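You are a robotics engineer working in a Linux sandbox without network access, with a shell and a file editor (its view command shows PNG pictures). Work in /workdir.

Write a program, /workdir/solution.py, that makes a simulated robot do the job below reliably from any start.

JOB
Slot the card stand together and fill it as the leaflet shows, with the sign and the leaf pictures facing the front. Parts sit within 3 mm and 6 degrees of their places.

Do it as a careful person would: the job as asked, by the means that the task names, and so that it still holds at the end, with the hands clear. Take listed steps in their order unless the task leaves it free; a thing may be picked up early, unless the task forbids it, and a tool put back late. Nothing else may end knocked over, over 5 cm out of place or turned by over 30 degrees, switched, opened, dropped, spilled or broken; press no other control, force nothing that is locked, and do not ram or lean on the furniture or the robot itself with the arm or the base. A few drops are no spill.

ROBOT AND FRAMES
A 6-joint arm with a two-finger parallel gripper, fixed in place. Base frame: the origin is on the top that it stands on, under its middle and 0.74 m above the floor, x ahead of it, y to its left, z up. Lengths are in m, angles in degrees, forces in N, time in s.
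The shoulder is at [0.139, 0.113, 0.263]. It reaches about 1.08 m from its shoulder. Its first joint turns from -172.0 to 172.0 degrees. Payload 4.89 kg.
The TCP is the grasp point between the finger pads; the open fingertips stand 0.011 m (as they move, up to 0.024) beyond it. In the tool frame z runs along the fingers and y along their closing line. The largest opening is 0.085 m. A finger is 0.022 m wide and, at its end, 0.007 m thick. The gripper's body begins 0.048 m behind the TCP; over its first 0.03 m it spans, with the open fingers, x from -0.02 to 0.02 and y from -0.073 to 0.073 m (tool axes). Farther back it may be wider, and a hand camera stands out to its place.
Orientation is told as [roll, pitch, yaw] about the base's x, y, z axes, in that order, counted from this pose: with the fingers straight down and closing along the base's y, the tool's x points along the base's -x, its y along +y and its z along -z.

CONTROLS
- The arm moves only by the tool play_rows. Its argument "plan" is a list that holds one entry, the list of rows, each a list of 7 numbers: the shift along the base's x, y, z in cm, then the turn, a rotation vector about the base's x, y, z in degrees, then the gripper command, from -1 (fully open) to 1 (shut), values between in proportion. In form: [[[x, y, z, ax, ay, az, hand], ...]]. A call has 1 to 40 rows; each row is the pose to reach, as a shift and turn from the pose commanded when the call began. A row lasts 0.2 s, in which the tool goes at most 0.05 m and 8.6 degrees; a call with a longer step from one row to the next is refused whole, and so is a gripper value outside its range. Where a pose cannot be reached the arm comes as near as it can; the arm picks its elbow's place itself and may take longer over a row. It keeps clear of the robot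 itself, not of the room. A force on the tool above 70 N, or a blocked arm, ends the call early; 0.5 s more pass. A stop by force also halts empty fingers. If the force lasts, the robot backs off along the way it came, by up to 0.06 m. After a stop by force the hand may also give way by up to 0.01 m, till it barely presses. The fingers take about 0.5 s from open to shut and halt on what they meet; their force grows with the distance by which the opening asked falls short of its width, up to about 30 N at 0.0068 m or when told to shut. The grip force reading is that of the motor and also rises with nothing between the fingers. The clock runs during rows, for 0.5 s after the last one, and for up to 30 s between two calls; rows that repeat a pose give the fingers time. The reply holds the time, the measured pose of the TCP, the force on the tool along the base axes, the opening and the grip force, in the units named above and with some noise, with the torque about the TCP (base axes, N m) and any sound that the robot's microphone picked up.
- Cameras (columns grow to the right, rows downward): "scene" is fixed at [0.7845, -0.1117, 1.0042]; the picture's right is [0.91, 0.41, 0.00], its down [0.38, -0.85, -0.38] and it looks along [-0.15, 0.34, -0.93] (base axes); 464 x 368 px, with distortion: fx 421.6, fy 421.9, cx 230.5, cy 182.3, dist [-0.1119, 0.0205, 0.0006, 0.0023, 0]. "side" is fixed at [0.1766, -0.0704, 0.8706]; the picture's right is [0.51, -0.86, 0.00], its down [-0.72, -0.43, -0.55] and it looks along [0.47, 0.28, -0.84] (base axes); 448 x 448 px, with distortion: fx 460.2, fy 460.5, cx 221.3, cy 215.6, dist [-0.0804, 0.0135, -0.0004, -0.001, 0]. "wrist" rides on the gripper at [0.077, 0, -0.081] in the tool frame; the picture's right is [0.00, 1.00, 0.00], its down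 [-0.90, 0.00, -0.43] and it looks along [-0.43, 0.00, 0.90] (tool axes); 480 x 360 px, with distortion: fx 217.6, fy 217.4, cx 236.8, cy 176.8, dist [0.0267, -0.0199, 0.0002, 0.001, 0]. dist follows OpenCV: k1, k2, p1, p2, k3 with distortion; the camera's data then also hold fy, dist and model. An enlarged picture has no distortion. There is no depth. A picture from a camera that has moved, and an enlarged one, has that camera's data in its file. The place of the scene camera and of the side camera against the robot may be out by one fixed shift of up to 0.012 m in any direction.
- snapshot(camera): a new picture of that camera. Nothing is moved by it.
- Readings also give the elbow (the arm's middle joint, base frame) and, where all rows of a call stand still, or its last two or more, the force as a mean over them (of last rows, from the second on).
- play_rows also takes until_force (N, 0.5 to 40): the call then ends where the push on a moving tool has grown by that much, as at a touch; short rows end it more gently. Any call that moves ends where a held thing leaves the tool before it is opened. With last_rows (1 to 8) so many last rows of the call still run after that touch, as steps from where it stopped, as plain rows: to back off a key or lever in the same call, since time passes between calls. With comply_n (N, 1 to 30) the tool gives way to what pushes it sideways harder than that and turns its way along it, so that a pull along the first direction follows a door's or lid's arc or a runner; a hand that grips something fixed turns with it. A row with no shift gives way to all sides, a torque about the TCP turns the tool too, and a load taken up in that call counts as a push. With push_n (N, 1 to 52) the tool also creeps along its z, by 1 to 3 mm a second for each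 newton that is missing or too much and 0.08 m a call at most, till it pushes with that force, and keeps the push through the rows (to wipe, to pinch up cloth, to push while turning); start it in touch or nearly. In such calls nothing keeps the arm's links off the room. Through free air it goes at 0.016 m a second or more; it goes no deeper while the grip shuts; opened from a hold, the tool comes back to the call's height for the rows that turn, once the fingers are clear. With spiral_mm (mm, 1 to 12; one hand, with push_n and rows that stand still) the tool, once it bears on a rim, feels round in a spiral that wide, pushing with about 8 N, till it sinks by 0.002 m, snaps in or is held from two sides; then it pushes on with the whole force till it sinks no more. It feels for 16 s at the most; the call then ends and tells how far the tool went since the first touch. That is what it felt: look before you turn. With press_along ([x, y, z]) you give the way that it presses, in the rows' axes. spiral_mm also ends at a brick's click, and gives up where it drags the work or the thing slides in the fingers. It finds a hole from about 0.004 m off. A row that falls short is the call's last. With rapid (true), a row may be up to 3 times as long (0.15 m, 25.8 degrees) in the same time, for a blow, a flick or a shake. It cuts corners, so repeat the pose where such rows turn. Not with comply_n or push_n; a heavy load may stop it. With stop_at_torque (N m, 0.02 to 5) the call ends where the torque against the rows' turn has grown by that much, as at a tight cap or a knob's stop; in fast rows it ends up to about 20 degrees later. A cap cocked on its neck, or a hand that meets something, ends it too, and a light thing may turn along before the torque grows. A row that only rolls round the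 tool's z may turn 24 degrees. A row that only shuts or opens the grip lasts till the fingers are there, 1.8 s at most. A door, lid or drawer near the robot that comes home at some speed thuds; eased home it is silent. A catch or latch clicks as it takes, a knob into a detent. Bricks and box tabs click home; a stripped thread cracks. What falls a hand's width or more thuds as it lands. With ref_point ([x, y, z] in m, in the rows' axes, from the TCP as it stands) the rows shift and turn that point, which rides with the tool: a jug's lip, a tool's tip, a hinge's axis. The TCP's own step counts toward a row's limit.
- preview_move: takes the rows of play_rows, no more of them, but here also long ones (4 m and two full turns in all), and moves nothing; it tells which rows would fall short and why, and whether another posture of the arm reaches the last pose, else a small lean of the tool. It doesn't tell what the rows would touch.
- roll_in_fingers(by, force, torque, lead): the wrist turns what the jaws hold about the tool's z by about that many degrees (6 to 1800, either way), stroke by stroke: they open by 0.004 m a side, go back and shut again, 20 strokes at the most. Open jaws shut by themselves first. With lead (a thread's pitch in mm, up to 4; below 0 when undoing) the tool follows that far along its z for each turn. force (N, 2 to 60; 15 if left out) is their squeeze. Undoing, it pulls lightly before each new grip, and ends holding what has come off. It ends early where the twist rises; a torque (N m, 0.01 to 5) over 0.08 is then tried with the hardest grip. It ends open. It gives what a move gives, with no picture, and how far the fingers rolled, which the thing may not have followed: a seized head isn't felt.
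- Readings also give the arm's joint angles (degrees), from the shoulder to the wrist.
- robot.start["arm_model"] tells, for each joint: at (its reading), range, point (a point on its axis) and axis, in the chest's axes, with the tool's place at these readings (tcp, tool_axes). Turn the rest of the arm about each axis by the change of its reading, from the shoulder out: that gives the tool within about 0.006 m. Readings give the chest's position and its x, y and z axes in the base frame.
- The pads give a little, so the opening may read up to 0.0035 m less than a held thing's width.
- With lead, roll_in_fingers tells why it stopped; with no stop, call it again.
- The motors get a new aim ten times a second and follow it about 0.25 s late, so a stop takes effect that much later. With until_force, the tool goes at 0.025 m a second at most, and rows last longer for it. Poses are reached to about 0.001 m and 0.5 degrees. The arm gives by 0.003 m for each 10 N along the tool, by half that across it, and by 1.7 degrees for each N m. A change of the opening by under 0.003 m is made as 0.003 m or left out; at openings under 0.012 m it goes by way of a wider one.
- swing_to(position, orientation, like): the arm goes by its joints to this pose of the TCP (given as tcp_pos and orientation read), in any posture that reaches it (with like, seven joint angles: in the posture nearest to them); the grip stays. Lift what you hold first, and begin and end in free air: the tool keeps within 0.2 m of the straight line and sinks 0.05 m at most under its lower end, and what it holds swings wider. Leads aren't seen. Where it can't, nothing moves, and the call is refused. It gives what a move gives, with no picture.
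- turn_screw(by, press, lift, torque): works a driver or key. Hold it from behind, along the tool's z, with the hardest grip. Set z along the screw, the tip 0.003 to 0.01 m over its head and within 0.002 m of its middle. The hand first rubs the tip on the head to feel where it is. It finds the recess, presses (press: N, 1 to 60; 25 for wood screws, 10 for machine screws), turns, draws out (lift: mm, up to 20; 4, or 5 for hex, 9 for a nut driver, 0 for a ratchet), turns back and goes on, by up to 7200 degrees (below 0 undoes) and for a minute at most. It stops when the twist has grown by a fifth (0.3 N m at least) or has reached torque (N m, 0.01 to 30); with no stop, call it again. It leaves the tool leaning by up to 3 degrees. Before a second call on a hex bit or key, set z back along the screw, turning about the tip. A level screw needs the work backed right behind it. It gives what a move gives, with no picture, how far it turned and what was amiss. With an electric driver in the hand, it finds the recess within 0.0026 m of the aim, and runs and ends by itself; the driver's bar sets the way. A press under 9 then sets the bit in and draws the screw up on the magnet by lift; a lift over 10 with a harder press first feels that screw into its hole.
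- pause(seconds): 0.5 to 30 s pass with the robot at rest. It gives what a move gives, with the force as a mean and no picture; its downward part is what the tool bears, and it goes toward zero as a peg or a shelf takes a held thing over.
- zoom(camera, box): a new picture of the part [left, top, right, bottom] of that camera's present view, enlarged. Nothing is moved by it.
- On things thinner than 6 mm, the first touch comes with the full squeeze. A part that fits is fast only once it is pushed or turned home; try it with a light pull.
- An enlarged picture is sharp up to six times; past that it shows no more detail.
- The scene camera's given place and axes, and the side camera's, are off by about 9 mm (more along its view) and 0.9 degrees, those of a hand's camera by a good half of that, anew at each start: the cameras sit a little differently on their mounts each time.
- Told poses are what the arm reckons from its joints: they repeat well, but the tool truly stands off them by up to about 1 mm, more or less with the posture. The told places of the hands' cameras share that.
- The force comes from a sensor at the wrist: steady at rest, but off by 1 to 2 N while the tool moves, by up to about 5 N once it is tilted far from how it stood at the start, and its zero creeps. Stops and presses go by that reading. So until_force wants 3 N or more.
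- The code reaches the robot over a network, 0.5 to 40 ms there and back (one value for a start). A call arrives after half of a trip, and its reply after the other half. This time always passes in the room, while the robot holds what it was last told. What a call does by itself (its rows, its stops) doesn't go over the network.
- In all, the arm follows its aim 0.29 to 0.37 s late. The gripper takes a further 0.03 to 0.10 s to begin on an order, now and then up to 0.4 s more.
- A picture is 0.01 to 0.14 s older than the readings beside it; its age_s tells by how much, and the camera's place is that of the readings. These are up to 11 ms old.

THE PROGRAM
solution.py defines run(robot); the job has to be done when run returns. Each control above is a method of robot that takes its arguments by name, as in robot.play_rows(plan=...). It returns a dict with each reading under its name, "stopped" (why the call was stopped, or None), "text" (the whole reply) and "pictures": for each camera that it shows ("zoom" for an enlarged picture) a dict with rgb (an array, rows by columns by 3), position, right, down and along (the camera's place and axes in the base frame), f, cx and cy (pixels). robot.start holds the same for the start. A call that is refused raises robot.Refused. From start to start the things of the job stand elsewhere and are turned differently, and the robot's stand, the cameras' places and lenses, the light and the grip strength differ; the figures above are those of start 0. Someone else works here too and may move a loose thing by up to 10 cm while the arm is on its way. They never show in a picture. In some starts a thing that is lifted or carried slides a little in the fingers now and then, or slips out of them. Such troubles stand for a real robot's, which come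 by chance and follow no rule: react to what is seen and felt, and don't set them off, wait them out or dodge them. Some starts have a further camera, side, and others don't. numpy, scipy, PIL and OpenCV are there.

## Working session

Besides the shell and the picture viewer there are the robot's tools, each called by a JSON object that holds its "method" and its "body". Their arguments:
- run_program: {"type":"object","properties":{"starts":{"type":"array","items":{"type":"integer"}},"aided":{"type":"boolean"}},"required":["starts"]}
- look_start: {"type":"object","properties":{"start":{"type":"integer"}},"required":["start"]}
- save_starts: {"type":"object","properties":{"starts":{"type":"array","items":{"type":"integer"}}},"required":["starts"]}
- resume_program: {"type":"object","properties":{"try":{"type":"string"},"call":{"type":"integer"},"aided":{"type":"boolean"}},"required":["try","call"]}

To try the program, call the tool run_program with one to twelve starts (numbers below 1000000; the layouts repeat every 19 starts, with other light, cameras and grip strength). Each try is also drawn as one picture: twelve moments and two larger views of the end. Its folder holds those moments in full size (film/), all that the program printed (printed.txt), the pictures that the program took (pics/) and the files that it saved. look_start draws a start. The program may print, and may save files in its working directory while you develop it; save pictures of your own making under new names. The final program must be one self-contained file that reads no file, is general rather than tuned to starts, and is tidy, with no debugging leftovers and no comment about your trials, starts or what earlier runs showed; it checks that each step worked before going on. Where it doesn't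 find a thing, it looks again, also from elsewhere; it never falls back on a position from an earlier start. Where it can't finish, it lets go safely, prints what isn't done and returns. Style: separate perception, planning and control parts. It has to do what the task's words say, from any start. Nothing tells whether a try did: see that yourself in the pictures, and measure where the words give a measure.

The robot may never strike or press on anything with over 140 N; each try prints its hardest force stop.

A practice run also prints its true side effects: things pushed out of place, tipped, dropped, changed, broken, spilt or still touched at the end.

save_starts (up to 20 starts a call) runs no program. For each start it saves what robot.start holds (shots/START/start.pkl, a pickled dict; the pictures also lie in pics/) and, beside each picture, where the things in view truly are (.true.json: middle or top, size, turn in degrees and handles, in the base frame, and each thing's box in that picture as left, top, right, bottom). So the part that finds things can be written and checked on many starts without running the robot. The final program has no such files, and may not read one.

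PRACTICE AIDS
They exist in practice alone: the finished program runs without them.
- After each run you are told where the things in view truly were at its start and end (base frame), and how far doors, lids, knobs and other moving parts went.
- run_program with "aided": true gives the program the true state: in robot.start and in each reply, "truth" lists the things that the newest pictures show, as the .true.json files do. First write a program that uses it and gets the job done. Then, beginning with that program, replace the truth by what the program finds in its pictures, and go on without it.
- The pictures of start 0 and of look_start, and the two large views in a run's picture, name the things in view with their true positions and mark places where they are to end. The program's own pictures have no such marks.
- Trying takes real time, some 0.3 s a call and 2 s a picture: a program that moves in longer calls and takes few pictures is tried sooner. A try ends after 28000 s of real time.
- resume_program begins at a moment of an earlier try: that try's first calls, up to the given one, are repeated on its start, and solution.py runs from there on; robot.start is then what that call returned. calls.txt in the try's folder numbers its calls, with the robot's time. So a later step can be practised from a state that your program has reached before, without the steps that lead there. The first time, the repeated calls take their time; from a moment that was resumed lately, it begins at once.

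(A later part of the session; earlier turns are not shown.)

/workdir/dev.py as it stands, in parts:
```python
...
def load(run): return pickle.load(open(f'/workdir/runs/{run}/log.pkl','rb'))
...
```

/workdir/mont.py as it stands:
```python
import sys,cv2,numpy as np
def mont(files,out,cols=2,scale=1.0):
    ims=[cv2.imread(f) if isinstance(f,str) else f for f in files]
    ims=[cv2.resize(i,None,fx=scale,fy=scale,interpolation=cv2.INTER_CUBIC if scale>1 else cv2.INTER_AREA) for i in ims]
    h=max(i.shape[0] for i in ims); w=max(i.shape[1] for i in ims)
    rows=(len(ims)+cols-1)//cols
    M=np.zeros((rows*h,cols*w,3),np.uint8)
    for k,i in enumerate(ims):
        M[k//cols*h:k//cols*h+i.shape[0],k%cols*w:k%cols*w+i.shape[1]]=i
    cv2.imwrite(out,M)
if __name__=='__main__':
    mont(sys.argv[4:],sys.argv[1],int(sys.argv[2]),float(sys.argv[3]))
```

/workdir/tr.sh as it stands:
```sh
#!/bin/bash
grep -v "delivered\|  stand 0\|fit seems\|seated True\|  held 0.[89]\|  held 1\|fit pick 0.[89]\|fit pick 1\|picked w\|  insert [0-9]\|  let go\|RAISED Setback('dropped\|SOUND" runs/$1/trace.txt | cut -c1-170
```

{"method": "run_program", "body": {"starts": [50,51,52,53,54,55], "aided": true}}

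```text
start 50: the program ran to its end; ended at 1066 s after 498 calls; force stops 0; side effects: none; picture: runs/028_start50/film.png
truly, at the start (base frame, m): stand base middle [0.76, 0.231, 0.024], turned 0.0 degrees; stepped side middle [0.625, 0.208, 0.075], turned 0.0 degrees; stepped side middle [0.57, 0.208, 0.075], turned 0.0 degrees; sign rail middle [0.465, 0.082, 0.039], turned 0.0 degrees; plain rail middle [0.465, 0.142, 0.039], turned 0.0 degrees; plain rail middle [0.465, 0.202, 0.039], turned 0.0 degrees; plain rail middle [0.465, 0.262, 0.039], turned 0.0 degrees; plain rail middle [0.465, 0.322, 0.039], turned 0.0 degrees; red card box middle [1.065, 0.137, 0.048], turned 0.0 degrees; yellow card box middle [0.925, 0.267, 0.048], turned 0.0 degrees; green card box middle [0.925, 0.137, 0.048], turned 0.0 degrees; purple card box middle [1.065, 0.267, 0.048], turned 0.0 degrees
truly, at the end (base frame, m): stand base middle [0.761, 0.23, 0.024], turned 0.0 degrees; stepped side middle [0.797, 0.237, 0.094], turned 0.0 degrees; stepped side middle [0.725, 0.238, 0.094], turned 0.0 degrees; sign rail middle [0.761, 0.184, 0.07], turned 0.0 degrees; plain rail middle [0.761, 0.236, 0.11], turned 0.0 degrees; plain rail middle [0.761, 0.21, 0.09], turned 0.0 degrees; plain rail middle [0.762, 0.262, 0.13], turned 0.0 degrees; plain rail middle [0.762, 0.288, 0.15], turned 0.0 degrees; red card box middle [0.761, 0.197, 0.119], turned 0.0 degrees; yellow card box middle [0.762, 0.223, 0.139], turned 0.0 degrees; green card box middle [0.761, 0.249, 0.159], turned 0.0 degrees; purple card box middle [0.761, 0.275, 0.179], turned 0.0 degrees
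Setback: dropped
Setback: dropped
Setback: dropped
Setback: dropped
cpu 204 calls 499

start 51: the program ran to its end; ended at 1369 s after 625 calls; force stops 0; side effects: none; picture: runs/028_start51/film.png
truly, at the start (base frame, m): stand base middle [0.761, 0.22, 0.024], turned 0.0 degrees; stepped side middle [0.626, 0.198, 0.075], turned 0.0 degrees; stepped side middle [0.571, 0.198, 0.075], turned 0.0 degrees; sign rail middle [0.466, 0.072, 0.039], turned 0.0 degrees; plain rail middle [0.466, 0.132, 0.039], turned 0.0 degrees; plain rail middle [0.466, 0.192, 0.039], turned 0.0 degrees; plain rail middle [0.466, 0.252, 0.039], turned 0.0 degrees; plain rail middle [0.466, 0.312, 0.039], turned 0.0 degrees; red card box middle [1.066, 0.127, 0.048], turned 0.0 degrees; yellow card box middle [0.926, 0.257, 0.048], turned 0.0 degrees; green card box middle [0.926, 0.127, 0.048], turned 0.0 degrees; purple card box middle [1.066, 0.257, 0.048], turned 0.0 degrees; felt pad middle [0.237, 0.177, 0.024], turned 0.0 degrees; grey project board middle [0.761, 0.197, 0.014], turned 0.0 degrees; red leaf blotter middle [0.237, 0.275, 0.024], turned 0.0 degrees
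truly, at the end (base frame, m): stand base middle [0.761, 0.22, 0.024], turned 0.0 degrees; stepped side middle [0.797, 0.227, 0.094], turned 0.0 degrees; stepped side middle [0.725, 0.227, 0.094], turned 0.0 degrees; sign rail middle [0.761, 0.174, 0.07], turned 0.0 degrees; plain rail middle [0.761, 0.2, 0.09], turned 0.0 degrees; plain rail middle [0.761, 0.226, 0.11], turned 0.0 degrees; plain rail middle [0.761, 0.252, 0.13], turned 0.0 degrees; plain rail middle [0.761, 0.278, 0.15], turned 0.0 degrees; red card box middle [0.76, 0.188, 0.119], turned 0.0 degrees; yellow card box middle [0.76, 0.213, 0.139], turned 0.0 degrees; green card box middle [0.76, 0.24, 0.159], turned 0.0 degrees; purple card box middle [0.761, 0.266, 0.179], turned 0.0 degrees; felt pad middle [0.237, 0.177, 0.024], turned 0.0 degrees; grey project board middle [0.761, 0.197, 0.014], turned 0.0 degrees; red leaf blotter middle [0.237, 0.275, 0.024], turned 0.0 degrees
Setback: dropped
Setback: dropped
Setback: the plain rail 4 didn't stay as it was set down
Setback: stopped in row 6: the held thing left the tool; the commanded pose is now the measured one
Setback: dropped
Setback: dropped
cpu 282 calls 626

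start 52: the program ran to its end; ended at 2866 s after 1046 calls; force stops 0; side effects: none; picture: runs/028_start52/film.png
truly, at the start (base frame, m): stand base middle [0.76, 0.217, 0.024], turned 1.0 degrees; stepped side middle [0.625, 0.191, 0.075], turned 1.0 degrees; stepped side middle [0.57, 0.189, 0.075], turned 1.0 degrees; sign rail middle [0.469, 0.061, 0.039], turned 1.0 degrees; plain rail middle [0.467, 0.121, 0.039], turned 1.0 degrees; plain rail middle [0.465, 0.181, 0.039], turned 1.0 degrees; plain rail middle [0.464, 0.241, 0.039], turned 1.0 degrees; plain rail middle [0.462, 0.301, 0.039], turned 1.0 degrees; red card box middle [1.067, 0.131, 0.048], turned 1.0 degrees; yellow card box middle [0.924, 0.258, 0.048], turned 1.0 degrees; green card box middle [0.927, 0.128, 0.048], turned 1.0 degrees; purple card box middle [1.064, 0.261, 0.048], turned 1.0 degrees; green leaf blotter middle [0.237, 0.373, 0.024], turned 0.0 degrees; red leaf blotter middle [0.237, 0.275, 0.024], turned 0.0 degrees; felt pad middle [0.237, 0.177, 0.024], turned 0.0 degrees; card stand leaflet middle [0.703, 0.508, 0.133], turned 3.0 degrees
truly, at the end (base frame, m): stand base middle [0.759, 0.216, 0.024], turned 1.0 degrees; stepped side middle [0.795, 0.224, 0.094], turned 1.0 degrees; stepped side middle [0.723, 0.223, 0.094], turned 1.0 degrees; sign rail middle [0.761, 0.17, 0.07], turned 1.0 degrees; plain rail middle [0.76, 0.196, 0.09], turned 1.0 degrees; plain rail middle [0.759, 0.222, 0.11], turned 1.0 degrees; plain rail middle [0.759, 0.248, 0.13], turned 1.0 degrees; plain rail middle [0.758, 0.274, 0.15], turned 1.0 degrees; red card box middle [0.76, 0.184, 0.119], turned 1.0 degrees; yellow card box middle [0.761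, 0.209, 0.139], turned 1.0 degrees; green card box middle [0.759, 0.235, 0.159], turned 1.0 degrees; purple card box middle [0.759, 0.261, 0.179], turned 1.0 degrees; green leaf blotter middle [0.237, 0.373, 0.024], turned 0.0 degrees; red leaf blotter middle [0.237, 0.275, 0.024], turned 0.0 degrees; felt pad middle [0.237, 0.177, 0.024], turned 0.0 degrees; card stand leaflet middle [0.703, 0.508, 0.133], turned 3.0 degrees
Setback: dropped
Setback: dropped
Setback: stopped in row 7: the held thing left the tool; the commanded pose is now the measured one
Setback: the plain rail 1 didn't go in
Setback: stopped in row 12: the held thing left the tool; the commanded pose is now the measured one
Setback: the plain rail 2 didn't stay as it was set down
Setback: the arm fell short
Setback: the arm fell short
Setback: the arm fell short
Setback: the arm fell short
Setback: the arm fell short
Setback: the arm fell short
Setback: the plain rail 2 didn't stay as it was set down
Setback: stopped in row 6: the held thing left the tool; the commanded pose is now the measured one
Setback: dropped
Setback: stopped in row 8: the held thing left the tool; the commanded pose is now the measured one
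Setback: the yellow card box isn't upright yet
Setback: dropped
Setback: the fingers missed the green card box
Setback: the fingers missed the green card box
Setback: the fingers missed the green card box
Setback: the green card box isn't upright yet
cpu 933 calls 1047

start 53: the program ran to its end; ended at 1012 s after 492 calls; force stops 0; side effects: none; picture: runs/028_start53/film.png
truly, at the start (base frame, m): stand base middle [0.764, 0.214, 0.024], turned -1.0 degrees; stepped side middle [0.629, 0.194, 0.075], turned -1.0 degrees; stepped side middle [0.574, 0.195, 0.075], turned -1.0 degrees; sign rail middle [0.466, 0.071, 0.039], turned -1.0 degrees; plain rail middle [0.467, 0.131, 0.039], turned -1.0 degrees; plain rail middle [0.469, 0.191, 0.039], turned -1.0 degrees; plain rail middle [0.47, 0.251, 0.039], turned -1.0 degrees; plain rail middle [0.471, 0.311, 0.039], turned -1.0 degrees; red card box middle [1.067, 0.113, 0.048], turned -1.0 degrees; yellow card box middle [0.93, 0.246, 0.048], turned -1.0 degrees; green card box middle [0.927, 0.117, 0.048], turned -1.0 degrees; purple card box middle [1.07, 0.243, 0.048], turned -1.0 degrees; grey project board middle [0.764, 0.19, 0.014], turned -1.0 degrees; card stand leaflet middle [0.865, 0.493, 0.133], turned -1.0 degrees
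truly, at the end (base frame, m): stand base middle [0.764, 0.213, 0.024], turned -1.0 degrees; stepped side middle [0.801, 0.22, 0.094], turned -1.0 degrees; stepped side middle [0.729, 0.222, 0.094], turned -1.0 degrees; sign rail middle [0.763, 0.168, 0.07], turned -1.0 degrees; plain rail middle [0.765, 0.219, 0.11], turned 179.0 degrees; plain rail middle [0.764, 0.193, 0.09], turned -1.0 degrees; plain rail middle [0.765, 0.246, 0.13], turned -1.0 degrees; plain rail middle [0.766, 0.272, 0.15], turned -1.0 degrees; red card box middle [0.764, 0.181, 0.119], turned -1.0 degrees; yellow card box middle [0.765, 0.206, 0.139], turned -1.0 degrees; green card box middle [0.765, 0.232, 0.159], turned -1.0 degrees; purple card box middle [0.766, 0.258, 0.179], turned -2.0 degrees; grey project board middle [0.764, 0.19, 0.014], turned -1.0 degrees; card stand leaflet middle [0.865, 0.493, 0.133], turned -1.0 degrees
Setback: dropped
Setback: dropped
Setback: dropped
Setback: dropped
cpu 203 calls 493

start 54: the program ran to its end; ended at 1132 s after 513 calls; force stops 0; side effects: none; picture: runs/028_start54/film.png
truly, at the start (base frame, m): stand base middle [0.76, 0.23, 0.024], turned 0.0 degrees; stepped side middle [0.625, 0.208, 0.075], turned 0.0 degrees; stepped side middle [0.57, 0.208, 0.075], turned 0.0 degrees; sign rail middle [0.465, 0.082, 0.039], turned 0.0 degrees; plain rail middle [0.465, 0.142, 0.039], turned 0.0 degrees; plain rail middle [0.465, 0.202, 0.039], turned 0.0 degrees; plain rail middle [0.465, 0.262, 0.039], turned 0.0 degrees; plain rail middle [0.465, 0.322, 0.039], turned 0.0 degrees; red card box middle [1.065, 0.137, 0.048], turned 0.0 degrees; yellow card box middle [0.925, 0.267, 0.048], turned 0.0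 degrees; green card box middle [0.925, 0.137, 0.048], turned 0.0 degrees; purple card box middle [1.065, 0.267, 0.048], turned 0.0 degrees; felt pad middle [0.237, 0.177, 0.024], turned 0.0 degrees; red leaf blotter middle [0.237, 0.275, 0.024], turned 0.0 degrees; green leaf blotter middle [0.237, 0.373, 0.024], turned 0.0 degrees; wing nut middle [0.108, 0.18, 0.019], turned 90.0 degrees
truly, at the end (base frame, m): stand base middle [0.761, 0.23, 0.024], turned 0.0 degrees; stepped side middle [0.797, 0.237, 0.094], turned 0.0 degrees; stepped side middle [0.725, 0.237, 0.094], turned 0.0 degrees; sign rail middle [0.761, 0.184, 0.07], turned 0.0 degrees; plain rail middle [0.761, 0.21, 0.09], turned 0.0 degrees; plain rail middle [0.761, 0.236, 0.11], turned 1.0 degrees; plain rail middle [0.761, 0.262, 0.13], turned 0.0 degrees; plain rail middle [0.761, 0.288, 0.15], turned 0.0 degrees; red card box middle [0.762, 0.196, 0.119], turned 0.0 degrees; yellow card box middle [0.764, 0.223, 0.139], turned 0.0 degrees; green card box middle [0.761, 0.25, 0.159], turned 1.0 degrees; purple card box middle [0.761, 0.275, 0.179], turned 1.0 degrees; felt pad middle [0.237, 0.177, 0.024], turned 0.0 degrees; red leaf blotter middle [0.237, 0.275, 0.024], turned 0.0 degrees; green leaf blotter middle [0.237, 0.373, 0.024], turned 0.0 degrees; wing nut middle [0.108, 0.18, 0.019], turned 90.0 degrees
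Setback: dropped
Setback: dropped
Setback: dropped
Setback: the fingers missed the red card box
Setback: the fingers missed the red card box
Setback: the fingers missed the red card box
Setback: the fingers missed the red card box
Setback: the red card box wasn't where it had been
Setback: dropped
cpu 261 calls 514

start 55: the program ran to its end; ended at 964 s after 458 calls; force stops 0; side effects: none; picture: runs/028_start55/film.png
truly, at the start (base frame, m): stand base middle [0.76, 0.231, 0.024], turned 0.0 degrees; stepped side middle [0.625, 0.208, 0.075], turned 0.0 degrees; stepped side middle [0.57, 0.208, 0.075], turned 0.0 degrees; sign rail middle [0.465, 0.082, 0.039], turned 0.0 degrees; plain rail middle [0.465, 0.142, 0.039], turned 0.0 degrees; plain rail middle [0.465, 0.202, 0.039], turned 0.0 degrees; plain rail middle [0.465, 0.262, 0.039], turned 0.0 degrees; plain rail middle [0.465, 0.322, 0.039], turned 0.0 degrees; red card box middle [1.065, 0.137, 0.048], turned 0.0 degrees; yellow card box middle [0.925, 0.267, 0.048], turned 0.0 degrees; green card box middle [0.925, 0.137, 0.048], turned 0.0 degrees; purple card box middle [1.065, 0.267, 0.048], turned 0.0 degrees
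truly, at the end (base frame, m): stand base middle [0.76, 0.23, 0.024], turned 0.0 degrees; stepped side middle [0.796, 0.237, 0.094], turned 0.0 degrees; stepped side middle [0.724, 0.237, 0.094], turned 0.0 degrees; sign rail middle [0.76, 0.184, 0.07], turned 0.0 degrees; plain rail middle [0.76, 0.21, 0.09], turned 0.0 degrees; plain rail middle [0.76, 0.236, 0.11], turned 0.0 degrees; plain rail middle [0.76, 0.262, 0.13], turned 0.0 degrees; plain rail middle [0.76, 0.288, 0.15], turned -180.0 degrees; red card box middle [0.761, 0.196, 0.119], turned 0.0 degrees; yellow card box middle [0.76, 0.223, 0.139], turned 0.0 degrees; green card box middle [0.761, 0.249, 0.159], turned 0.0 degrees; purple card box middle [0.76, 0.276, 0.179], turned 0.0 degrees
Setback: dropped
Setback: dropped
Setback: dropped
Setback: dropped
cpu 220 calls 459
```

```bash
cd /workdir; ./tr.sh 028_start52 | grep -v "install RAISED" | sed -n '/plain rail 1/,$p' | cut -c1-160 | head -150
```

```text
[196] == plain rail 1 [ 0.  0. 64.] 0
[219] insert RAISED Setback("the plain rail 1 didn't go in")
[232] == plain rail 2 [ 0.  0. 64.] 0
[240]    STOP stopped in row 12: the held thing left the tool; the commanded pose is now the measured one [0.6483, 0.2064, 0.2081] [-1.1, -0.3, 0.0] 0.0
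[248]    find_fallen plain rail 2 None  11s
[254]    find_fallen plain rail 2 0.66/117/6 c=[631.36 220.08  69.69] up=[-0.05  0.22  0.97] yaw=-1 11s
[260]    refit_fallen plain rail 2 None  1s
[266]    find_fallen plain rail 2 0.87/291/14 c=[601.35 236.87  31.64] up=[-0.01 -1.   -0.09] yaw=1 12s
[272]    refit_fallen plain rail 2 0.86/428/19 c=[600.92 236.42  29.85] up=[-0.   -1.    0.01] yaw=1 3s
[272]   MOVE ('plain rail 2', 'edges', 60, 'slants', 15, 75, 'area', 47, 'c=[-219.14 -131.59   68.16] up=[-1.  0.  0.] yaw=60') 9s
[272] == plain rail 2 [-52. -19.  30.] 90
[282]   held 0.70/137/7 2 [ 1.77 -0.11  0.5  -0.2  -0.63 -0.46]
[296]    refit_fallen plain rail 2 None  2s
[302]    find_fallen plain rail 2 0.81/337/13 c=[480.24 109.86  27.44] up=[-0.13 -0.95  0.28] yaw=-28 10s
[308]    refit_fallen plain rail 2 0.81/322/16 c=[479.93 110.57  25.6 ] up=[-0.11 -0.97  0.2 ] yaw=-28 2s
[308]   MOVE ('plain rail 2', 'edges', 60, 'slants', 54, 30, 'area', 135, 'c=[ -83.17 -107.43   68.16] up=[-1.  0.  0.] yaw=-30') 10s
[308] == plain rail 2 [-57.  -8.  30.] 90
[309] pick RAISED Setback('the arm fell short')
[309]   MOVE ('plain rail 2', 'edges', 60, 'slants', 54, 30, 'area', 99, 'c=[ -83.17 -107.43   68.16] up=[-1.  0.  0.] yaw=-30') 10s
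[309] == plain rail 2 [-47.  -8.  30.] 90
[310] pick RAISED Setback('the arm fell short')
[310]   MOVE ('plain rail 2', 'edges', 60, 'slants', 54, 30, 'area', 106, 'c=[ -83.17 -107.43   68.16] up=[-1.  0.  0.] yaw=-30') 10s
[310] == plain rail 2 [-34.  -8.  30.] 90
[311] pick RAISED Setback('the arm fell short')
[311]   MOVE ('plain rail 2', 'edges', 60, 'slants', 54, 30, 'area', 68, 'c=[ -83.17 -107.43   68.16] up=[-1.  0.  0.] yaw=-30') 11s
[311] == plain rail 2 [-63. -13.  30.] 90
[312] pick RAISED Setback('the arm fell short')
[312]   MOVE ('plain rail 2', 'edges', 60, 'slants', 40, 45, 'area', 124, 'c=[ -83.17 -107.43   68.16] up=[-1.  0.  0.] yaw=-30') 10s
[312] == plain rail 2 [-60. -10.  30.] 90
[313] pick RAISED Setback('the arm fell short')
[313]   MOVE ('plain rail 2', 'edges', 60, 'slants', 40, 45, 'area', 124, 'c=[ -83.17 -107.43   68.16] up=[-1.  0.  0.] yaw=-30') 11s
[313] == plain rail 2 [-60. -10.  30.] 90
[314] pick RAISED Setback('the arm fell short')
[314]   MOVE ('plain rail 2', 'edges', 60, 'slants', 54, 30, 'area', 68, 'c=[ -83.17 -107.43   68.16] up=[-1.  0.  0.] yaw=-30') 10s
[314] == plain rail 2 [-25. -13.  30.] 90
[338]    refit_fallen plain rail 2 None  2s
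[344]    find_fallen plain rail 2 0.75/371/11 c=[691.07 141.65  66.96] up=[0.83 0.56 0.  ] yaw=72 10s
[350]    refit_fallen plain rail 2 0.93/505/20 c=[690.81 141.52  66.62] up=[0.83 0.56 0.  ] yaw=72 3s
[350]   MOVE ('plain rail 2', 'faces', 6, 'slants', 44, 30, 'area', 331, 'c=[-235.2   -83.61   68.16] up=[1. 0. 0.] yaw=-90') 7s
[350] == plain rail 2 [19.  0. -4.] 120
[374]    refit_fallen plain rail 2 0.99/360/24 c=[524.87 127.96  76.4 ] up=[-1. -0.  0.] yaw=39 2s
[374] == plain rail 2 [-11.   0.  66.] 26
[395] == plain rail 3 [ 0.  0. 64.] 0
[402]    STOP stopped in row 6: the held thing left the tool; the commanded pose is now the measured one [0.4634, 0.2409, 0.0973] [-1.4, -0.2, 1.0] 0.0
[402] pick RAISED Setback('stopped in row 6: the held thing left the tool; the commanded pose is now the measured one')
[410]    find_fallen plain rail 3 0.95/397/21 c=[462.92 240.7   39.28] up=[-0.    0.01  1.  ] yaw=1 9s
[416]    refit_fallen plain rail 3 1.00/275/26 c=[462.76 240.73  38.86] up=[0. 0. 1.] yaw=1 2s
[416] == plain rail 3 [ 0.  0. 64.] 0
[437] == plain rail 4 [ 0.  0. 64.] 0
[445]    STOP stopped in row 12: the held thing left the tool; the commanded pose is now the measured one [0.6273, 0.2854, 0.2381] [-1.5, -0.4, -0.5] 0.0
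[445] DROP plain rail 4 19 19 [627.3 285.4 238.1]
[455]    find_fallen plain rail 4 0.86/329/15 c=[590.85 288.11  39.5 ] up=[-0.01  0.01  1.  ] yaw=1 7s
[461]    refit_fallen plain rail 4 0.99/291/25 c=[590.27 288.23  38.91] up=[0. 0. 1.] yaw=1 2s
[461] == plain rail 4 [ 0.  0. 64.] 0
[480] == red card box [-10.   0.  86.] 26
[501] == yellow card box [33.  0. 85.] 8
[509]    STOP stopped in row 8: the held thing left the tool; the commanded pose is now the measured one [0.9176, 0.2472, 0.2889] [-0.7, -0.4, 1.2] 0.0
[517]    find_fallen yellow card box 0.96/359/22 c=[912.4  257.33  47.64] up=[0.   0.01 1.  ] yaw=1 9s
[525]    refit_fallen yellow card box 1.00/409/26 c=[911.97 257.25  47.27] up=[0. 0. 1.] yaw=1 2s
[525]   MOVE None 28s
[525]   SHOVE ('[892.31 282.71 105.29  98.18 150.87   0.  ]', array([ 28.35, -64.  ,   0.  ]))
[535]    find_fallen yellow card box 0.95/358/23 c=[913.33 258.15  47.59] up=[0.01 0.01 1.  ] yaw=1 9s
[543]    refit_fallen yellow card box 1.00/410/25 c=[912.96 257.91  47.34] up=[0. 0. 1.] yaw=1 2s
[543]   MOVE None 29s
[543]   SHOVE ('[893.23 283.28 105.35  98.18 150.87   0.  ]', array([ 28.35, -64.  ,   0.  ]))
[553]    find_fallen yellow card box 0.98/360/23 c=[914.09 258.23  47.71] up=[0.   0.01 1.  ] yaw=1 9s
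[561]    refit_fallen yellow card box 1.00/410/26 c=[913.8  257.78  47.53] up=[0. 0. 1.] yaw=1 2s
[561]   MOVE None 27s
[561]   SHOVE ('[894.05 283.12 105.54  98.18 150.87   0.  ]', array([ 28.35, -64.  ,   0.  ]))
[571]    find_fallen yellow card box 0.96/362/23 c=[915.21 257.71  47.52] up=[0.   0.01 1.  ] yaw=1 8s
[579]    refit_fallen yellow card box 1.00/411/26 c=[914.72 257.68  47.56] up=[0. 0. 1.] yaw=1 2s
[579]   MOVE None 28s
[579]   SHOVE ('[894.98 283.06 105.57  98.18 150.87   0.  ]', array([ 28.35, -64.  ,   0.  ]))
[589]    find_fallen yellow card box 0.98/366/23 c=[916.18 257.68  47.7 ] up=[0.   0.01 1.  ] yaw=1 8s
[597]    refit_fallen yellow card box 1.00/412/25 c=[915.58 257.81  47.38] up=[0. 0. 1.] yaw=1 2s
[597]   MOVE None 22s
[597]   SHOVE ('[895.83 283.12 105.4   98.18 150.87   0.  ]', array([ 28.35, -64.  ,   0.  ]))
[607]    find_fallen yellow card box 0.96/365/23 c=[916.56 257.74  47.98] up=[0.   0.01 1.  ] yaw=1 8s
[615]    refit_fallen yellow card box 1.00/412/25 c=[916.32 257.87  47.32] up=[0. 0. 1.] yaw=1 2s
[615]   MOVE ('yellow card box', 'faces', 15, 'slants', 0, 0, 'area', 146, 'c=[-188.19   59.4    39.12] up=[0. 0. 1.] yaw=-180') 3s
[615] == yellow card box [11.  0. 94.] 0
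[642]    refit_fallen yellow card box 1.00/338/26 c=[570.68 272.22  47.54] up=[-0. -0.  1.] yaw=-179 2s
[642] == yellow card box [ 0.  0. 84.] 0
[664] == green card box [ 0.  0. 84.] 0
[672] DROP green card box 5 17 [907.5 139.8 222.1]
[682]    find_fallen green card box 0.79/264/12 c=[907.55 183.99  15.56] up=[ 0.   -1.   -0.05] yaw=1 11s
[690]    refit_fallen green card box 0.98/430/21 c=[907.41 185.44  15.98] up=[-0.01 -1.    0.01] yaw=1 2s
[690]   MOVE None 21s
[690]   SHOVE ('[ 899.4   236.02   51.56 -114.88 -117.71  -20.26]', array([  0.73, -29.99,   0.  ]))
[700]    find_fallen green card box 0.73/233/10 c=[907.37 180.66  16.74] up=[ 0. -1. -0.] yaw=1 8s
[708]    refit_fallen green card box None  2s
[714]    find_fallen green card box 0.66/136/8 c=[878.67 159.43  71.52] up=[ 0.94 -0.02 -0.33] yaw=-180 12s
[722]    refit_fallen green card box 0.66/246/7 c=[876.33 158.59  77.17] up=[-1.  0. -0.] yaw=136 7s
[722]   MOVE ('green card box', 'faces', 15, 'slants', 0, 0, 'area', 351, 'c=[-235.13  -60.69   53.44] up=[-1.  0.  0.] yaw=90') 11s
[722] == green card box [-60.   0.  44.] 90
[724]     fit pick 0.75/68/11 
[728] pick RAISED Setback('the fingers missed the green card box')
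[736]    find_fallen green card box 0.72/147/9 c=[879.12 159.26  70.04] up=[-0.94 -0.01  0.33] yaw=1 10s
[744]    refit_fallen green card box 0.72/298/8 c=[874.31 163.33  79.56] up=[ 0.95  0.06 -0.3 ] yaw=-168 8s
[744]   MOVE ('green card box', 'faces', 15, 'slants', 18, 0, 'area', 351, 'c=[-235.13  -60.69   53.44] up=[1. 0. 0.] yaw=90') 6s
[744] == green card box [60.  0. 34.] 90
[746]     fit pick 0.66/61/4 
[750] pick RAISED Setback('the fingers missed the green card box')
[758]    find_fallen green card box 0.70/145/7 c=[876.85 159.67  85.41] up=[-0.93 -0.02  0.37] yaw=0 8s
[766]    refit_fallen green card box None  2s
[772]    find_fallen green card box 0.89/127/15 c=[901.4  178.59  21.01] up=[-0.06 -1.    0.03] yaw=2 11s
[780]    refit_fallen green card box 0.95/312/20 c=[907.39 185.56  15.9 ] up=[-0. -1. -0.] yaw=1 4s
[780]   MOVE None 23s
[780]   SHOVE ('[ 899.39  236.21   51.12 -114.88 -117.71  -20.26]', array([  0.73, -29.99,   0.  ]))
[791]    find_fallen green card box 0.94/311/21 c=[907.52 185.58  15.94] up=[ 0.   -1.    0.01] yaw=1 9s
[799]    refit_fallen green card box 1.00/395/24 c=[907.33 185.5   15.75] up=[-0.01 -1.    0.  ] yaw=1 4s
[799]   MOVE None 22s
[799]   SHOVE ('[ 899.3   236.08   51.24 -114.88 -117.71  -20.26]', array([  0.73, -29.99,   0.  ]))
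[809]    find_fallen green card box 0.73/216/9 c=[906.62 161.84  50.41] up=[0.02 0.02 1.  ] yaw=-0 12s
[817]    refit_fallen green card box 0.72/299/8 c=[907.17 161.02  46.72] up=[0.03 0.01 1.  ] yaw=0 2s
[817] == green card box [24.  0. 84.] 0
[823] pick RAISED Setback('the fingers missed the green card box')
[831]    find_fallen green card box 0.96/310/23 c=[907.52 185.55  16.01] up=[ 0. -1.  0.] yaw=1 9s
[839]    refit_fallen green card box 1.00/395/24 c=[907.52 185.84  15.48] up=[-0.   -1.    0.01] yaw=1 2s
[839]   MOVE None 21s
[839]   SHOVE ('[ 899.49  236.41   51.02 -114.88 -117.71  -20.26]', array([  0.73, -29.99,   0.  ]))
[849]    find_fallen green card box 0.94/311/23 c=[907.41 185.63  15.88] up=[ 0.   -1.    0.01] yaw=1 9s
[857]    refit_fallen green card box 1.00/395/23 c=[907.4  185.66  15.97] up=[-0. -1.  0.] yaw=1 2s
[857]   MOVE None 24s
[857]   SHOVE ('[ 899.38  236.26   51.4  -114.88 -117.71  -20.26]', array([  0.73, -29.99,   0.  ]))
[867]    find_fallen green card box 1.00/313/22 c=[907.46 185.58  16.35] up=[-0.   -1.    0.01] yaw=1 8s
[875]    refit_fallen green card box 0.99/393/22 c=[907.3  185.39  16.34] up=[-0.01 -1.    0.  ] yaw=1 4s
[875]   MOVE None 27s
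[875]   SHOVE ('[ 899.26  236.     51.72 -114.88 -117.71  -20.26]', array([  0.73, -29.99,   0.  ]))
[885]    find_fallen green card box 0.74/260/8 c=[906.33 179.9   19.93] up=[ 0.01 -1.   -0.07] yaw=0 7s
[893]    refit_fallen green card box None  2s
[899]    find_fallen green card box 0.81/166/10 c=[894.34 185.35  30.86] up=[ 0.01 -1.   -0.06] yaw=-179 9s
[907]    refit_fallen green card box 0.82/322/14 c=[895.79 185.11  16.36] up=[-0. -1. -0.] yaw=1 5s
[907]   MOVE None 13s
[907]   SHOVE ('[861.46 119.2   36.72 -92.04 134.19  16.23]', array([ 9.  , 23.32,  0.  ]))
[917]    find_fallen green card box 0.93/336/22 c=[910.28 197.18  16.13] up=[ 0. -1.  0.] yaw=-5 9s
[925]    refit_fallen green card box 0.98/473/23 c=[910.09 197.25  16.21] up=[-0. -1.  0.] yaw=-5 4s
[925]   MOVE ('green card box', 'edges', 78, 'slants', 0, 0, 'area', 117, 'c=[-146.76 -132.23    6.94] up=[ 0. -1.  0.] yaw=0') 10s
[925] == green card box [ 39. -16.  39.] 90
[951]    refit_fallen green card box 0.99/455/22 c=[615.46  81.34  15.59] up=[ 0. -1.  0.] yaw=1 2s
[951]   MOVE ('green card box', 'edges', 78, 'slants', 45, 45, 'area', 63, 'c=[204.73 -34.37  53.44] up=[1. 0. 0.] yaw=0') 5s
[951] == green card box [ 30. -16.  39.] 90
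[977]    refit_fallen green card box 0.99/445/24 c=[964.92 184.57  62.51] up=[ 1.  0. -0.] yaw=-127 2s
[977]   MOVE ('green card box', 'faces', 15, 'slants', 30, 60, 'area', 281, 'c=[-146.8  -124.23   38.44] up=[0. 0. 1.] yaw=-150') 2s
[977] == green card box [62.  0. 31.] 60
[1005]    refit_fallen green card box 0.99/474/24 c=[613.13  88.28  47.3 ] up=[-0.  0.  1.] yaw=-149 2s
[1005] == green card box [ 0.  0. 84.] 0
[1026] == purple card box [-24.   0.  86.] 30
```

```bash
cd /workdir && ./tr.sh 028_start54 | grep -v "install RAISED" | sed -n '/== red/,/== yellow/p' | cut -c1-160 | head -60
```

```text
[225] == red card box [-9.  0. 86.] 23
[233] DROP red card box 14 21 [853.6 176.3 241.2]
[243]    find_fallen red card box 0.72/88/9 c=[885.84 198.45  66.51] up=[-0.91  0.41  0.08] yaw=-11 11s
[251]    refit_fallen red card box 0.69/295/7 c=[893.52 197.82  65.66] up=[ 0.92 -0.39  0.06] yaw=171 6s
[251]   MOVE ('red card box', 'faces', 15, 'slants', 34, 60, 'area', 331, 'c=[-180.64 -132.03   39.14] up=[0. 0. 1.] yaw=150') 2s
[251] == red card box [32.  0. 81.] 60
[253]     fit pick 0.72/29/5 
[257] pick RAISED Setback('the fingers missed the red card box')
[265]    find_fallen red card box 0.79/91/9 c=[882.83 193.57  62.38] up=[-0.95  0.32  0.02] yaw=-11 10s
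[273]    refit_fallen red card box 0.70/316/7 c=[894.13 191.57  69.93] up=[-0.96  0.26  0.08] yaw=-26 11s
[273] == red card box [-32.   0.  86.] 19
[279] pick RAISED Setback('the fingers missed the red card box')
[287]    find_fallen red card box 0.70/78/8 c=[880.29 193.65  63.26] up=[-0.95  0.31  0.04] yaw=-11 9s
[295]    refit_fallen red card box 0.73/370/8 c=[888.71 193.51  68.08] up=[-0.92  0.34  0.18] yaw=-31 7s
[295] == red card box [-22.   0.  86.] 26
[297]     fit pick 0.65/52/4 
[301] pick RAISED Setback('the fingers missed the red card box')
[309]    find_fallen red card box 0.78/83/10 c=[881.8  193.61  63.21] up=[-0.95  0.32  0.02] yaw=-10 11s
[317]    refit_fallen red card box 0.66/277/6 c=[884.51 194.59  66.73] up=[ 0.97  0.22 -0.06] yaw=160 7s
[317]   MOVE ('red card box', 'faces', 15, 'slants', 36, 60, 'area', 281, 'c=[-180.64 -132.03   39.14] up=[0. 0. 1.] yaw=150') 4s
[317] == red card box [62.  0. 31.] 60
[319]     fit pick 0.60/44/2 
[323] pick RAISED Setback('the fingers missed the red card box')
[331]    find_fallen red card box 0.77/82/9 c=[882.31 193.76  62.36] up=[-0.95  0.32  0.02] yaw=-9 12s
[339]    refit_fallen red card box 0.66/351/4 c=[886.71 192.13  64.48] up=[ 0.94  0.32 -0.12] yaw=153 4s
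[339]   MOVE ('red card box', 'faces', 15, 'slants', 20, 0, 'area', 351, 'c=[-236.89  -60.22   54.14] up=[1. 0. 0.] yaw=90') 7s
[339] == red card box [60.  0. 34.] 90
[341]     fit pick 0.41/42/-3 
[341] pick RAISED Setback("the red card box wasn't where it had been")
[347]    find_fallen red card box 0.89/204/15 c=[926.96 204.43  23.34] up=[-0.17 -0.99  0.  ] yaw=-89 11s
[355]    refit_fallen red card box 0.97/322/21 c=[926.59 205.01  23.46] up=[-0.14 -0.99  0.  ] yaw=-90 2s
[355]   MOVE ('red card box', 'edges', 78, 'slants', 7, 75, 'area', 47, 'c=[-132.72 -107.86   54.14] up=[-1.  0.  0.] yaw=0') 7s
[355] == red card box [-29. -18.  39.] 90
[381]    refit_fallen red card box 0.97/389/22 c=[628.85 121.57  63.35] up=[-1.    0.02  0.  ] yaw=82 2s
[381]   MOVE ('red card box', 'faces', 15, 'slants', 45, 45, 'area', 292, 'c=[-100.67 -123.75   39.14] up=[0. 0. 1.] yaw=0') 2s
[381] == red card box [-28.   0.  85.] 45
[407]    refit_fallen red card box 1.00/362/26 c=[660.26 105.45  48.06] up=[0. 0. 1.] yaw=-0 2s
[407] == red card box [ 0.  0. 84.] 0
[427] == yellow card box [33.  0. 85.] 8
```

```bash
cd /workdir && cat > t52.py <<'E'
import pickle,glob,numpy as np,sys
best=[]
for f in sorted(glob.glob('runs/02[2-9]*/log.pkl'))+sorted(glob.glob('runs/01[3-7]*/log.pkl')):
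    L=pickle.load(open(f,'rb')); last=None; mx=None
    for i,(n,k,r) in enumerate(L):
        if 'joint angles' not in r: continue
        m=[v for key,v in r.items() if key.startswith('out of reach')]
        j=r['joint angles']
        if m and (last is None or i>last+8): print(f[5:16],i,j,r['tcp_pos'],m[0][:110]); last=i
        if not m and (mx is None or j[3]>mx[3]): mx=j
    print('  ',f[5:16],'max elbow',mx)
E
python t52.py 2>&1 | cut -c1-230 | tail -70
```

```text
   022_start39 max elbow [-7.7, 16.7, 0.0, 138.0, 154.8, 89.7, -7.8]
   022_start40 max elbow [-7.6, 16.6, 0.0, 137.9, 154.5, 89.9, -7.0]
022_start41 574 [6.0, 67.1, 0.0, 2.8, 70.5, 90.4, -113.2] [0.9037, 0.2216, 0.3226] row 2 (row 2: joint 3 at its end (1 is at the shoulder); short by 0.008 m and 0.0 degrees)
   022_start41 max elbow [41.4, 42.9, 0.0, 148.4, 227.9, 118.3, -147.4]
   022_start42 max elbow [-8.9, 12.3, 0.0, 145.6, 157.9, 89.6, -9.0]
   022_start43 max elbow [-64.4, 9.5, 0.0, 149.9, 159.5, 89.7, -19.5]
027_start44 327 [-111.4, 18.2, 0.0, 132.8, 62.1, 39.8, -1.0] [0.296, -0.2741, 0.2211] row 31 (row 31: the arm would meet the robot's body; short by 0.002 m and 3.0 degrees)
027_start44 347 [-111.3, 18.6, 0.0, 132.7, 61.9, 39.9, -1.6] [0.296, -0.2746, 0.2204] row 31 (row 31: the arm would meet the robot's body; short by 0.002 m and 3.0 degrees)
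027_start44 367 [-111.4, 18.4, 0.0, 132.7, 62.2, 40.2, -1.0] [0.2953, -0.2737, 0.2203] row 31 (row 31: the arm would meet the robot's body; short by 0.002 m and 3.0 degrees)
027_start44 387 [-111.5, 18.4, 0.0, 132.6, 61.8, 40.0, -1.1] [0.2949, -0.2748, 0.2211] row 32 (row 32: the arm would meet the robot's body; short by 0.026 m and 3.0 degrees)
027_start44 407 [-111.6, 18.3, 0.0, 133.0, 62.1, 39.8, -1.1] [0.2954, -0.2747, 0.2205] row 32 (row 32: the arm would meet the robot's body; short by 0.026 m and 3.0 degrees)
027_start44 427 [-111.2, 18.5, 0.0, 132.5, 61.8, 40.2, -1.6] [0.2958, -0.2736, 0.221] row 31 (row 31: the arm would meet the robot's body; short by 0.003 m and 3.0 degrees)
027_start44 447 [-111.2, 18.4, 0.0, 132.6, 62.2, 40.0, -1.1] [0.2962, -0.2741, 0.2201] row 31 (row 31: the arm would meet the robot's body; short by 0.003 m and 3.0 degrees)
027_start44 467 [-111.8, 18.0, 0.0, 133.3, 62.3, 39.6, -0.5] [0.2956, -0.2742, 0.2207] row 32 (row 32: the arm would meet the robot's body; short by 0.026 m and 2.0 degrees)
027_start44 487 [-111.6, 18.1, 0.0, 133.0, 62.5, 40.1, -0.9] [0.2951, -0.274, 0.2203] row 31 (row 31: the arm would meet the robot's body; short by 0.002 m and 3.0 degrees)
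   027_start44 max elbow [-65.2, 8.8, 0.0, 150.4, 159.2, 90.1, -21.4]
   027_start45 max elbow [-61.9, 9.2, 0.0, 150.3, 159.7, 90.2, -16.8]
027_start46 1223 [4.3, 73.6, 0.0, 3.5, 78.1, 90.0, 4.0] [0.9416, 0.2001, 0.2299] row 3 (row 3: joint 3 at its end (1 is at the shoulder); short by 0.008 m and 0.0 degrees)
   027_start46 max elbow [-7.3, 16.8, 0.0, 138.0, 155.3, 90.3, -7.5]
   027_start47 max elbow [-7.5, 16.8, 0.0, 138.0, 154.9, 89.9, -7.4]
   027_start48 max elbow [-0.6, -9.5, 0.0, 138.4, 138.8, 89.3, -4.5]
   027_start49 max elbow [-65.8, 9.4, 0.0, 149.9, 159.3, 89.7, -21.4]
   028_start50 max elbow [8.1, 24.6, 0.0, 150.6, 220.2, 96.0, 5.1]
   028_start51 max elbow [5.1, 28.3, 0.0, 151.4, 224.8, 93.2, 3.5]
028_start52 309 [27.2, 49.6, 0.0, 156.0, 248.7, 127.2, -133.0] [0.3848, 0.1532, 0.1124] row 26 (row 26: the arm would meet the robot's body; short by 0.009 m and 0.0 degrees)
   028_start52 max elbow [20.3, 59.5, 0.0, 152.1, 258.1, 122.1, -138.3]
   028_start53 max elbow [-3.8, 38.5, 0.0, 152.3, 235.9, 87.8, -2.0]
   028_start54 max elbow [-7.5, 16.7, 0.0, 138.0, 154.8, 90.2, -7.7]
   028_start55 max elbow [20.7, 41.3, 0.0, 145.4, 234.7, 106.9, -76.4]
   013_start12 max elbow [26.6, -38.2, 0.0, 138.4, 109.4, 93.4, 21.1]
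   013_start13 max elbow [23.7, -40.2, 0.0, 139.1, 108.2, 92.8, 18.4]
   013_start15 max elbow [24.5, -39.3, 0.0, 138.8, 109.2, 93.4, 20.1]
013_start19 26 [-9.3, -59.7, 0.0, 140.3, 81.9, 80.3, -81.5] [0.2119, 0.1522, 0.305] row 15 (row 15: the arm would meet the robot's body; short by 0.019 m and 3.0 degrees)
013_start19 52 [-6.6, -60.8, 0.0, 140.5, 81.5, 80.1, -79.6] [0.2016, 0.1604, 0.3053] row 15 (row 15: the arm would meet the robot's body; short by 0.011 m and 2.0 degrees)
   013_start19 max elbow [-10.1, 7.4, 0.0, 153.3, 160.9, 90.1, -10.1]
   013_start20 max elbow [27.3, -37.2, 0.0, 138.2, 110.1, 93.4, 21.2]
   013_start21 max elbow [26.5, -38.1, 0.0, 138.3, 109.7, 93.5, 21.1]
   013_start22 max elbow [-7.4, 16.7, 0.0, 137.9, 154.5, 90.3, -7.2]
   013_start23 max elbow [-8.3, 12.2, 0.0, 145.2, 157.3, 90.4, -8.2]
013_start24 26 [-71.4, -56.8, 0.0, 139.7, 82.0, 80.3, -95.8] [0.2669, -0.0667, 0.3044] row 14 (row 14: the arm would meet the robot's body; short by 0.004 m and 1.0 degrees)
013_start24 52 [-71.2, -56.7, 0.0, 139.6, 81.7, 80.3, -95.9] [0.267, -0.0656, 0.3045] row 15 (row 15: the arm would meet the robot's body; short by 0.032 m and 5.0 degrees)
013_start24 78 [-71.1, -56.2, 0.0, 139.4, 81.9, 80.5, -96.1] [0.2666, -0.0673, 0.3046] row 15 (row 15: the arm would meet the robot's body; short by 0.032 m and 5.0 degrees)
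013_start24 104 [-71.3, -56.7, 0.0, 139.5, 81.5, 80.3, -96.3] [0.2666, -0.0655, 0.3046] row 15 (row 15: the arm would meet the robot's body; short by 0.032 m and 5.0 degrees)
013_start24 130 [-71.0, -56.8, 0.0, 139.7, 81.6, 80.3, -95.5] [0.267, -0.0639, 0.3037] row 15 (row 15: the arm would meet the robot's body; short by 0.03 m and 5.0 degrees)
013_start24 156 [-71.6, -56.8, 0.0, 139.6, 81.6, 80.2, -96.3] [0.2669, -0.0664, 0.3044] row 15 (row 15: the arm would meet the robot's body; short by 0.032 m and 5.0 degrees)
013_start24 182 [-71.2, -57.0, 0.0, 139.7, 81.9, 80.5, -96.1] [0.2662, -0.066, 0.3041] row 15 (row 15: the arm would meet the robot's body; short by 0.032 m and 5.0 degrees)
013_start24 208 [-71.7, -56.7, 0.0, 139.4, 81.5, 80.4, -96.7] [0.2659, -0.0674, 0.3051] row 15 (row 15: the arm would meet the robot's body; short by 0.032 m and 5.0 degrees)
   013_start24 max elbow [-42.9, -26.6, 0.0, 134.2, 117.7, 89.5, -2.9]
   013_start25 max elbow [-65.6, 8.8, 0.0, 150.9, 160.0, 89.8, -22.0]
   014_start26 max elbow [-62.1, 9.2, 0.0, 150.3, 159.8, 90.1, -16.7]
   014_start27 max elbow [-7.6, 16.8, 0.0, 138.1, 155.3, 89.8, -7.8]
014_start28 106 [19.5, 48.5, 0.0, 106.1, 171.8, 149.4, 70.2] [0.6681, 0.1364, 0.1019] row 1 (row 1: the arm would meet the robot's body; short by 0.007 m and 0.0 degrees)
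   014_start28 max elbow [-7.4, 16.7, 0.0, 138.1, 155.0, 90.3, -6.9]
   015_start29 max elbow [-8.4, 16.6, 0.0, 138.0, 154.6, 89.8, -6.9]
   015_start30 max elbow [-65.4, 9.5, 0.0, 150.1, 160.0, 90.1, -20.6]
   015_start31 max elbow [-19.7, -21.6, 0.0, 131.2, 118.6, 86.0, -24.3]
   015_start32 max elbow [-1.4, -10.0, 0.0, 138.9, 138.8, 89.1, -6.4]
   015_start33 max elbow [-23.2, -21.0, 0.0, 130.6, 118.2, 85.2, -29.4]
   015_start34 max elbow [-6.5, 37.0, 0.0, 144.1, 226.1, 86.9, -2.7]
   016_start29 max elbow [9.7, -11.0, 0.0, 123.9, 122.5, 90.7, 5.3]
   016_start31 max elbow [-7.5, 16.8, 0.0, 138.0, 154.9, 90.0, -7.6]
   016_start32 max elbow [-12.1, -13.4, 0.0, 141.2, 137.6, 87.3, -16.6]
   016_start33 max elbow [20.9, 42.1, 0.0, 149.5, 224.8, 122.6, -140.6]
   016_start34 max elbow [-21.3, -22.0, 0.0, 131.4, 118.6, 85.9, -24.3]
   017_start29 max elbow [-8.5, 16.5, 0.0, 137.9, 154.1, 89.8, -7.4]
   017_start33 max elbow [7.3, -12.5, 0.0, 125.3, 123.0, 90.3, 1.2]
   017_start34 max elbow [-6.2, 37.5, 0.0, 139.6, 222.1, 87.0, -3.1]
   017_start35 max elbow [-7.3, 16.6, 0.0, 137.8, 154.5, 90.2, -6.7]
   017_start36 max elbow [7.3, 45.6, 0.0, 142.4, 246.0, 71.0, -11.6]
   017_start37 max elbow [-7.6, 16.7, 0.0, 138.1, 154.9, 89.7, -7.4]
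```

```bash
cd /workdir && cat t39.py t41.py; sed -n 30,60p dev.py
```

```text
from devb import *
import sys
# re-run the fallen search on recorded views
def firsts(R):
    import re
    last=int(re.search(r'\[(\d+)\] ==',R.trace).group(1)); cal=int(re.search(r'\[(\d+)\] calibrate',R.trace).group(1))
    return [R.view(k) for k in R.S if cal<k<=last]
if __name__=='__main__':
  for a in sys.argv[1:]:
    run,idx=a.split(':'); R=Run(run); F=firsts(R)
    for i in map(int,idx.split(',')):
        d=[d for d in dumped(run) if d['i']==i][0]; b,p=bench_of(R,d); b.first_views=F
        views=[R.view(k) for k in R.S if i-5<=k<=i]; t=time.time()
        f=find_fallen(b,p,views,d['arg'][0])
        print(run,i,p.name,apply(inverse(b.mat),d['arg'][0][:3,3]),None if f is None else (round(f.support,2),f.count,apply(f.pose,p.kind.middle)*1000,f.pose[2,:3]),round(time.time()-t),flush=True)
from devb import *
from t39 import firsts
import sys,re
mode=sys.argv[1]
for run in sys.argv[2:]:
    R=Run(run); F=firsts(R); old={int(m.group(1)):m.group(3) for m in re.finditer(r'\[(\d+)\] +('+mode+r')_fallen (.*)',R.trace)}
    for d in dumped(run):
        i=d['i']
        if i not in old or not d['arg']: continue
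        b,p=bench_of(R,d); b.first_views=F; idx=[i]
        while idx[-1]-2 in R.S and len(idx)<3+(p.printed and mode=='refit' and run>='016'): idx.append(idx[-1]-2)
        views=[R.view(k) for k in idx[::-1]]; t=time.time()
        f=(refit_fallen(b,p,d['arg'][0],views) if mode=='refit' else find_fallen(b,p,views,d['arg'][0]))
        ref=apply(f.pose if f else d['arg'][0],p.kind.middle); word={'side':'stepped side','rail':'rail'}.get(p.name.split()[-1],p.name if 'box' in p.name else 'rail')
        known=[apply(b.pose_of(q),q.kind.middle) for q in b.parts if q is not p and b.pose_of(q) is not None]
        T=[x for k in idx for x in R.truth(k) if word in x['name'] and min(np.linalg.norm(np.array(known)-x['centre'],axis=1))>.008]
        T=min(T,key=lambda x:np.linalg.norm(x['centre']-ref)) if T else None
        o=re.search(r'\d\.\d\d|None',old[i]).group(0)
        print(run[-11:],i,p.name[:12].ljust(12),'old',o,'new',f and f'{f.support:.2f}/{f.count}/{f.merit:.0f}','err',T and ((ref-T['centre'])*1000).round(),'tilt',T and T['tilt'],f and round(np.degrees(np.arccos(min(1,abs(f.pose[2,2]))))),f'{time.time()-t:.0f}s',flush=True)
        import re
        s.L=load(run); s.S={x['i']:x for x in shots(run)}; st=s.L[0][2]
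        s.told=inverse(pose(st['tcp_pos'])@orientation_of(st))@told_pose(st['pictures']['wrist']); s.camera=s.told
        s.trace=open(f'/workdir/runs/{run}/trace.txt').read()
        if os.path.exists(f'/workdir/runs/{run}/cal.npy'): s.camera,s.base=np.load(f'/workdir/runs/{run}/cal.npy')
    def view(s,i):
        x=s.S[i]; T=told_pose(x['pic'])@inverse(s.told); T[:3,3]=x['tool'][:3,3]
        return View(x['pic'],T,s.camera,finger_solid(x['width']))
    def tool(s,i):
        while 'tcp_pos' not in s.L[i][2]: i-=1
        return pose(s.L[i][2]['tcp_pos'])@orientation_of(s.L[i][2])
    def truth(s,i):
        while not s.L[i][2].get('truth'): i-=1
        return s.L[i][2]['truth']
```

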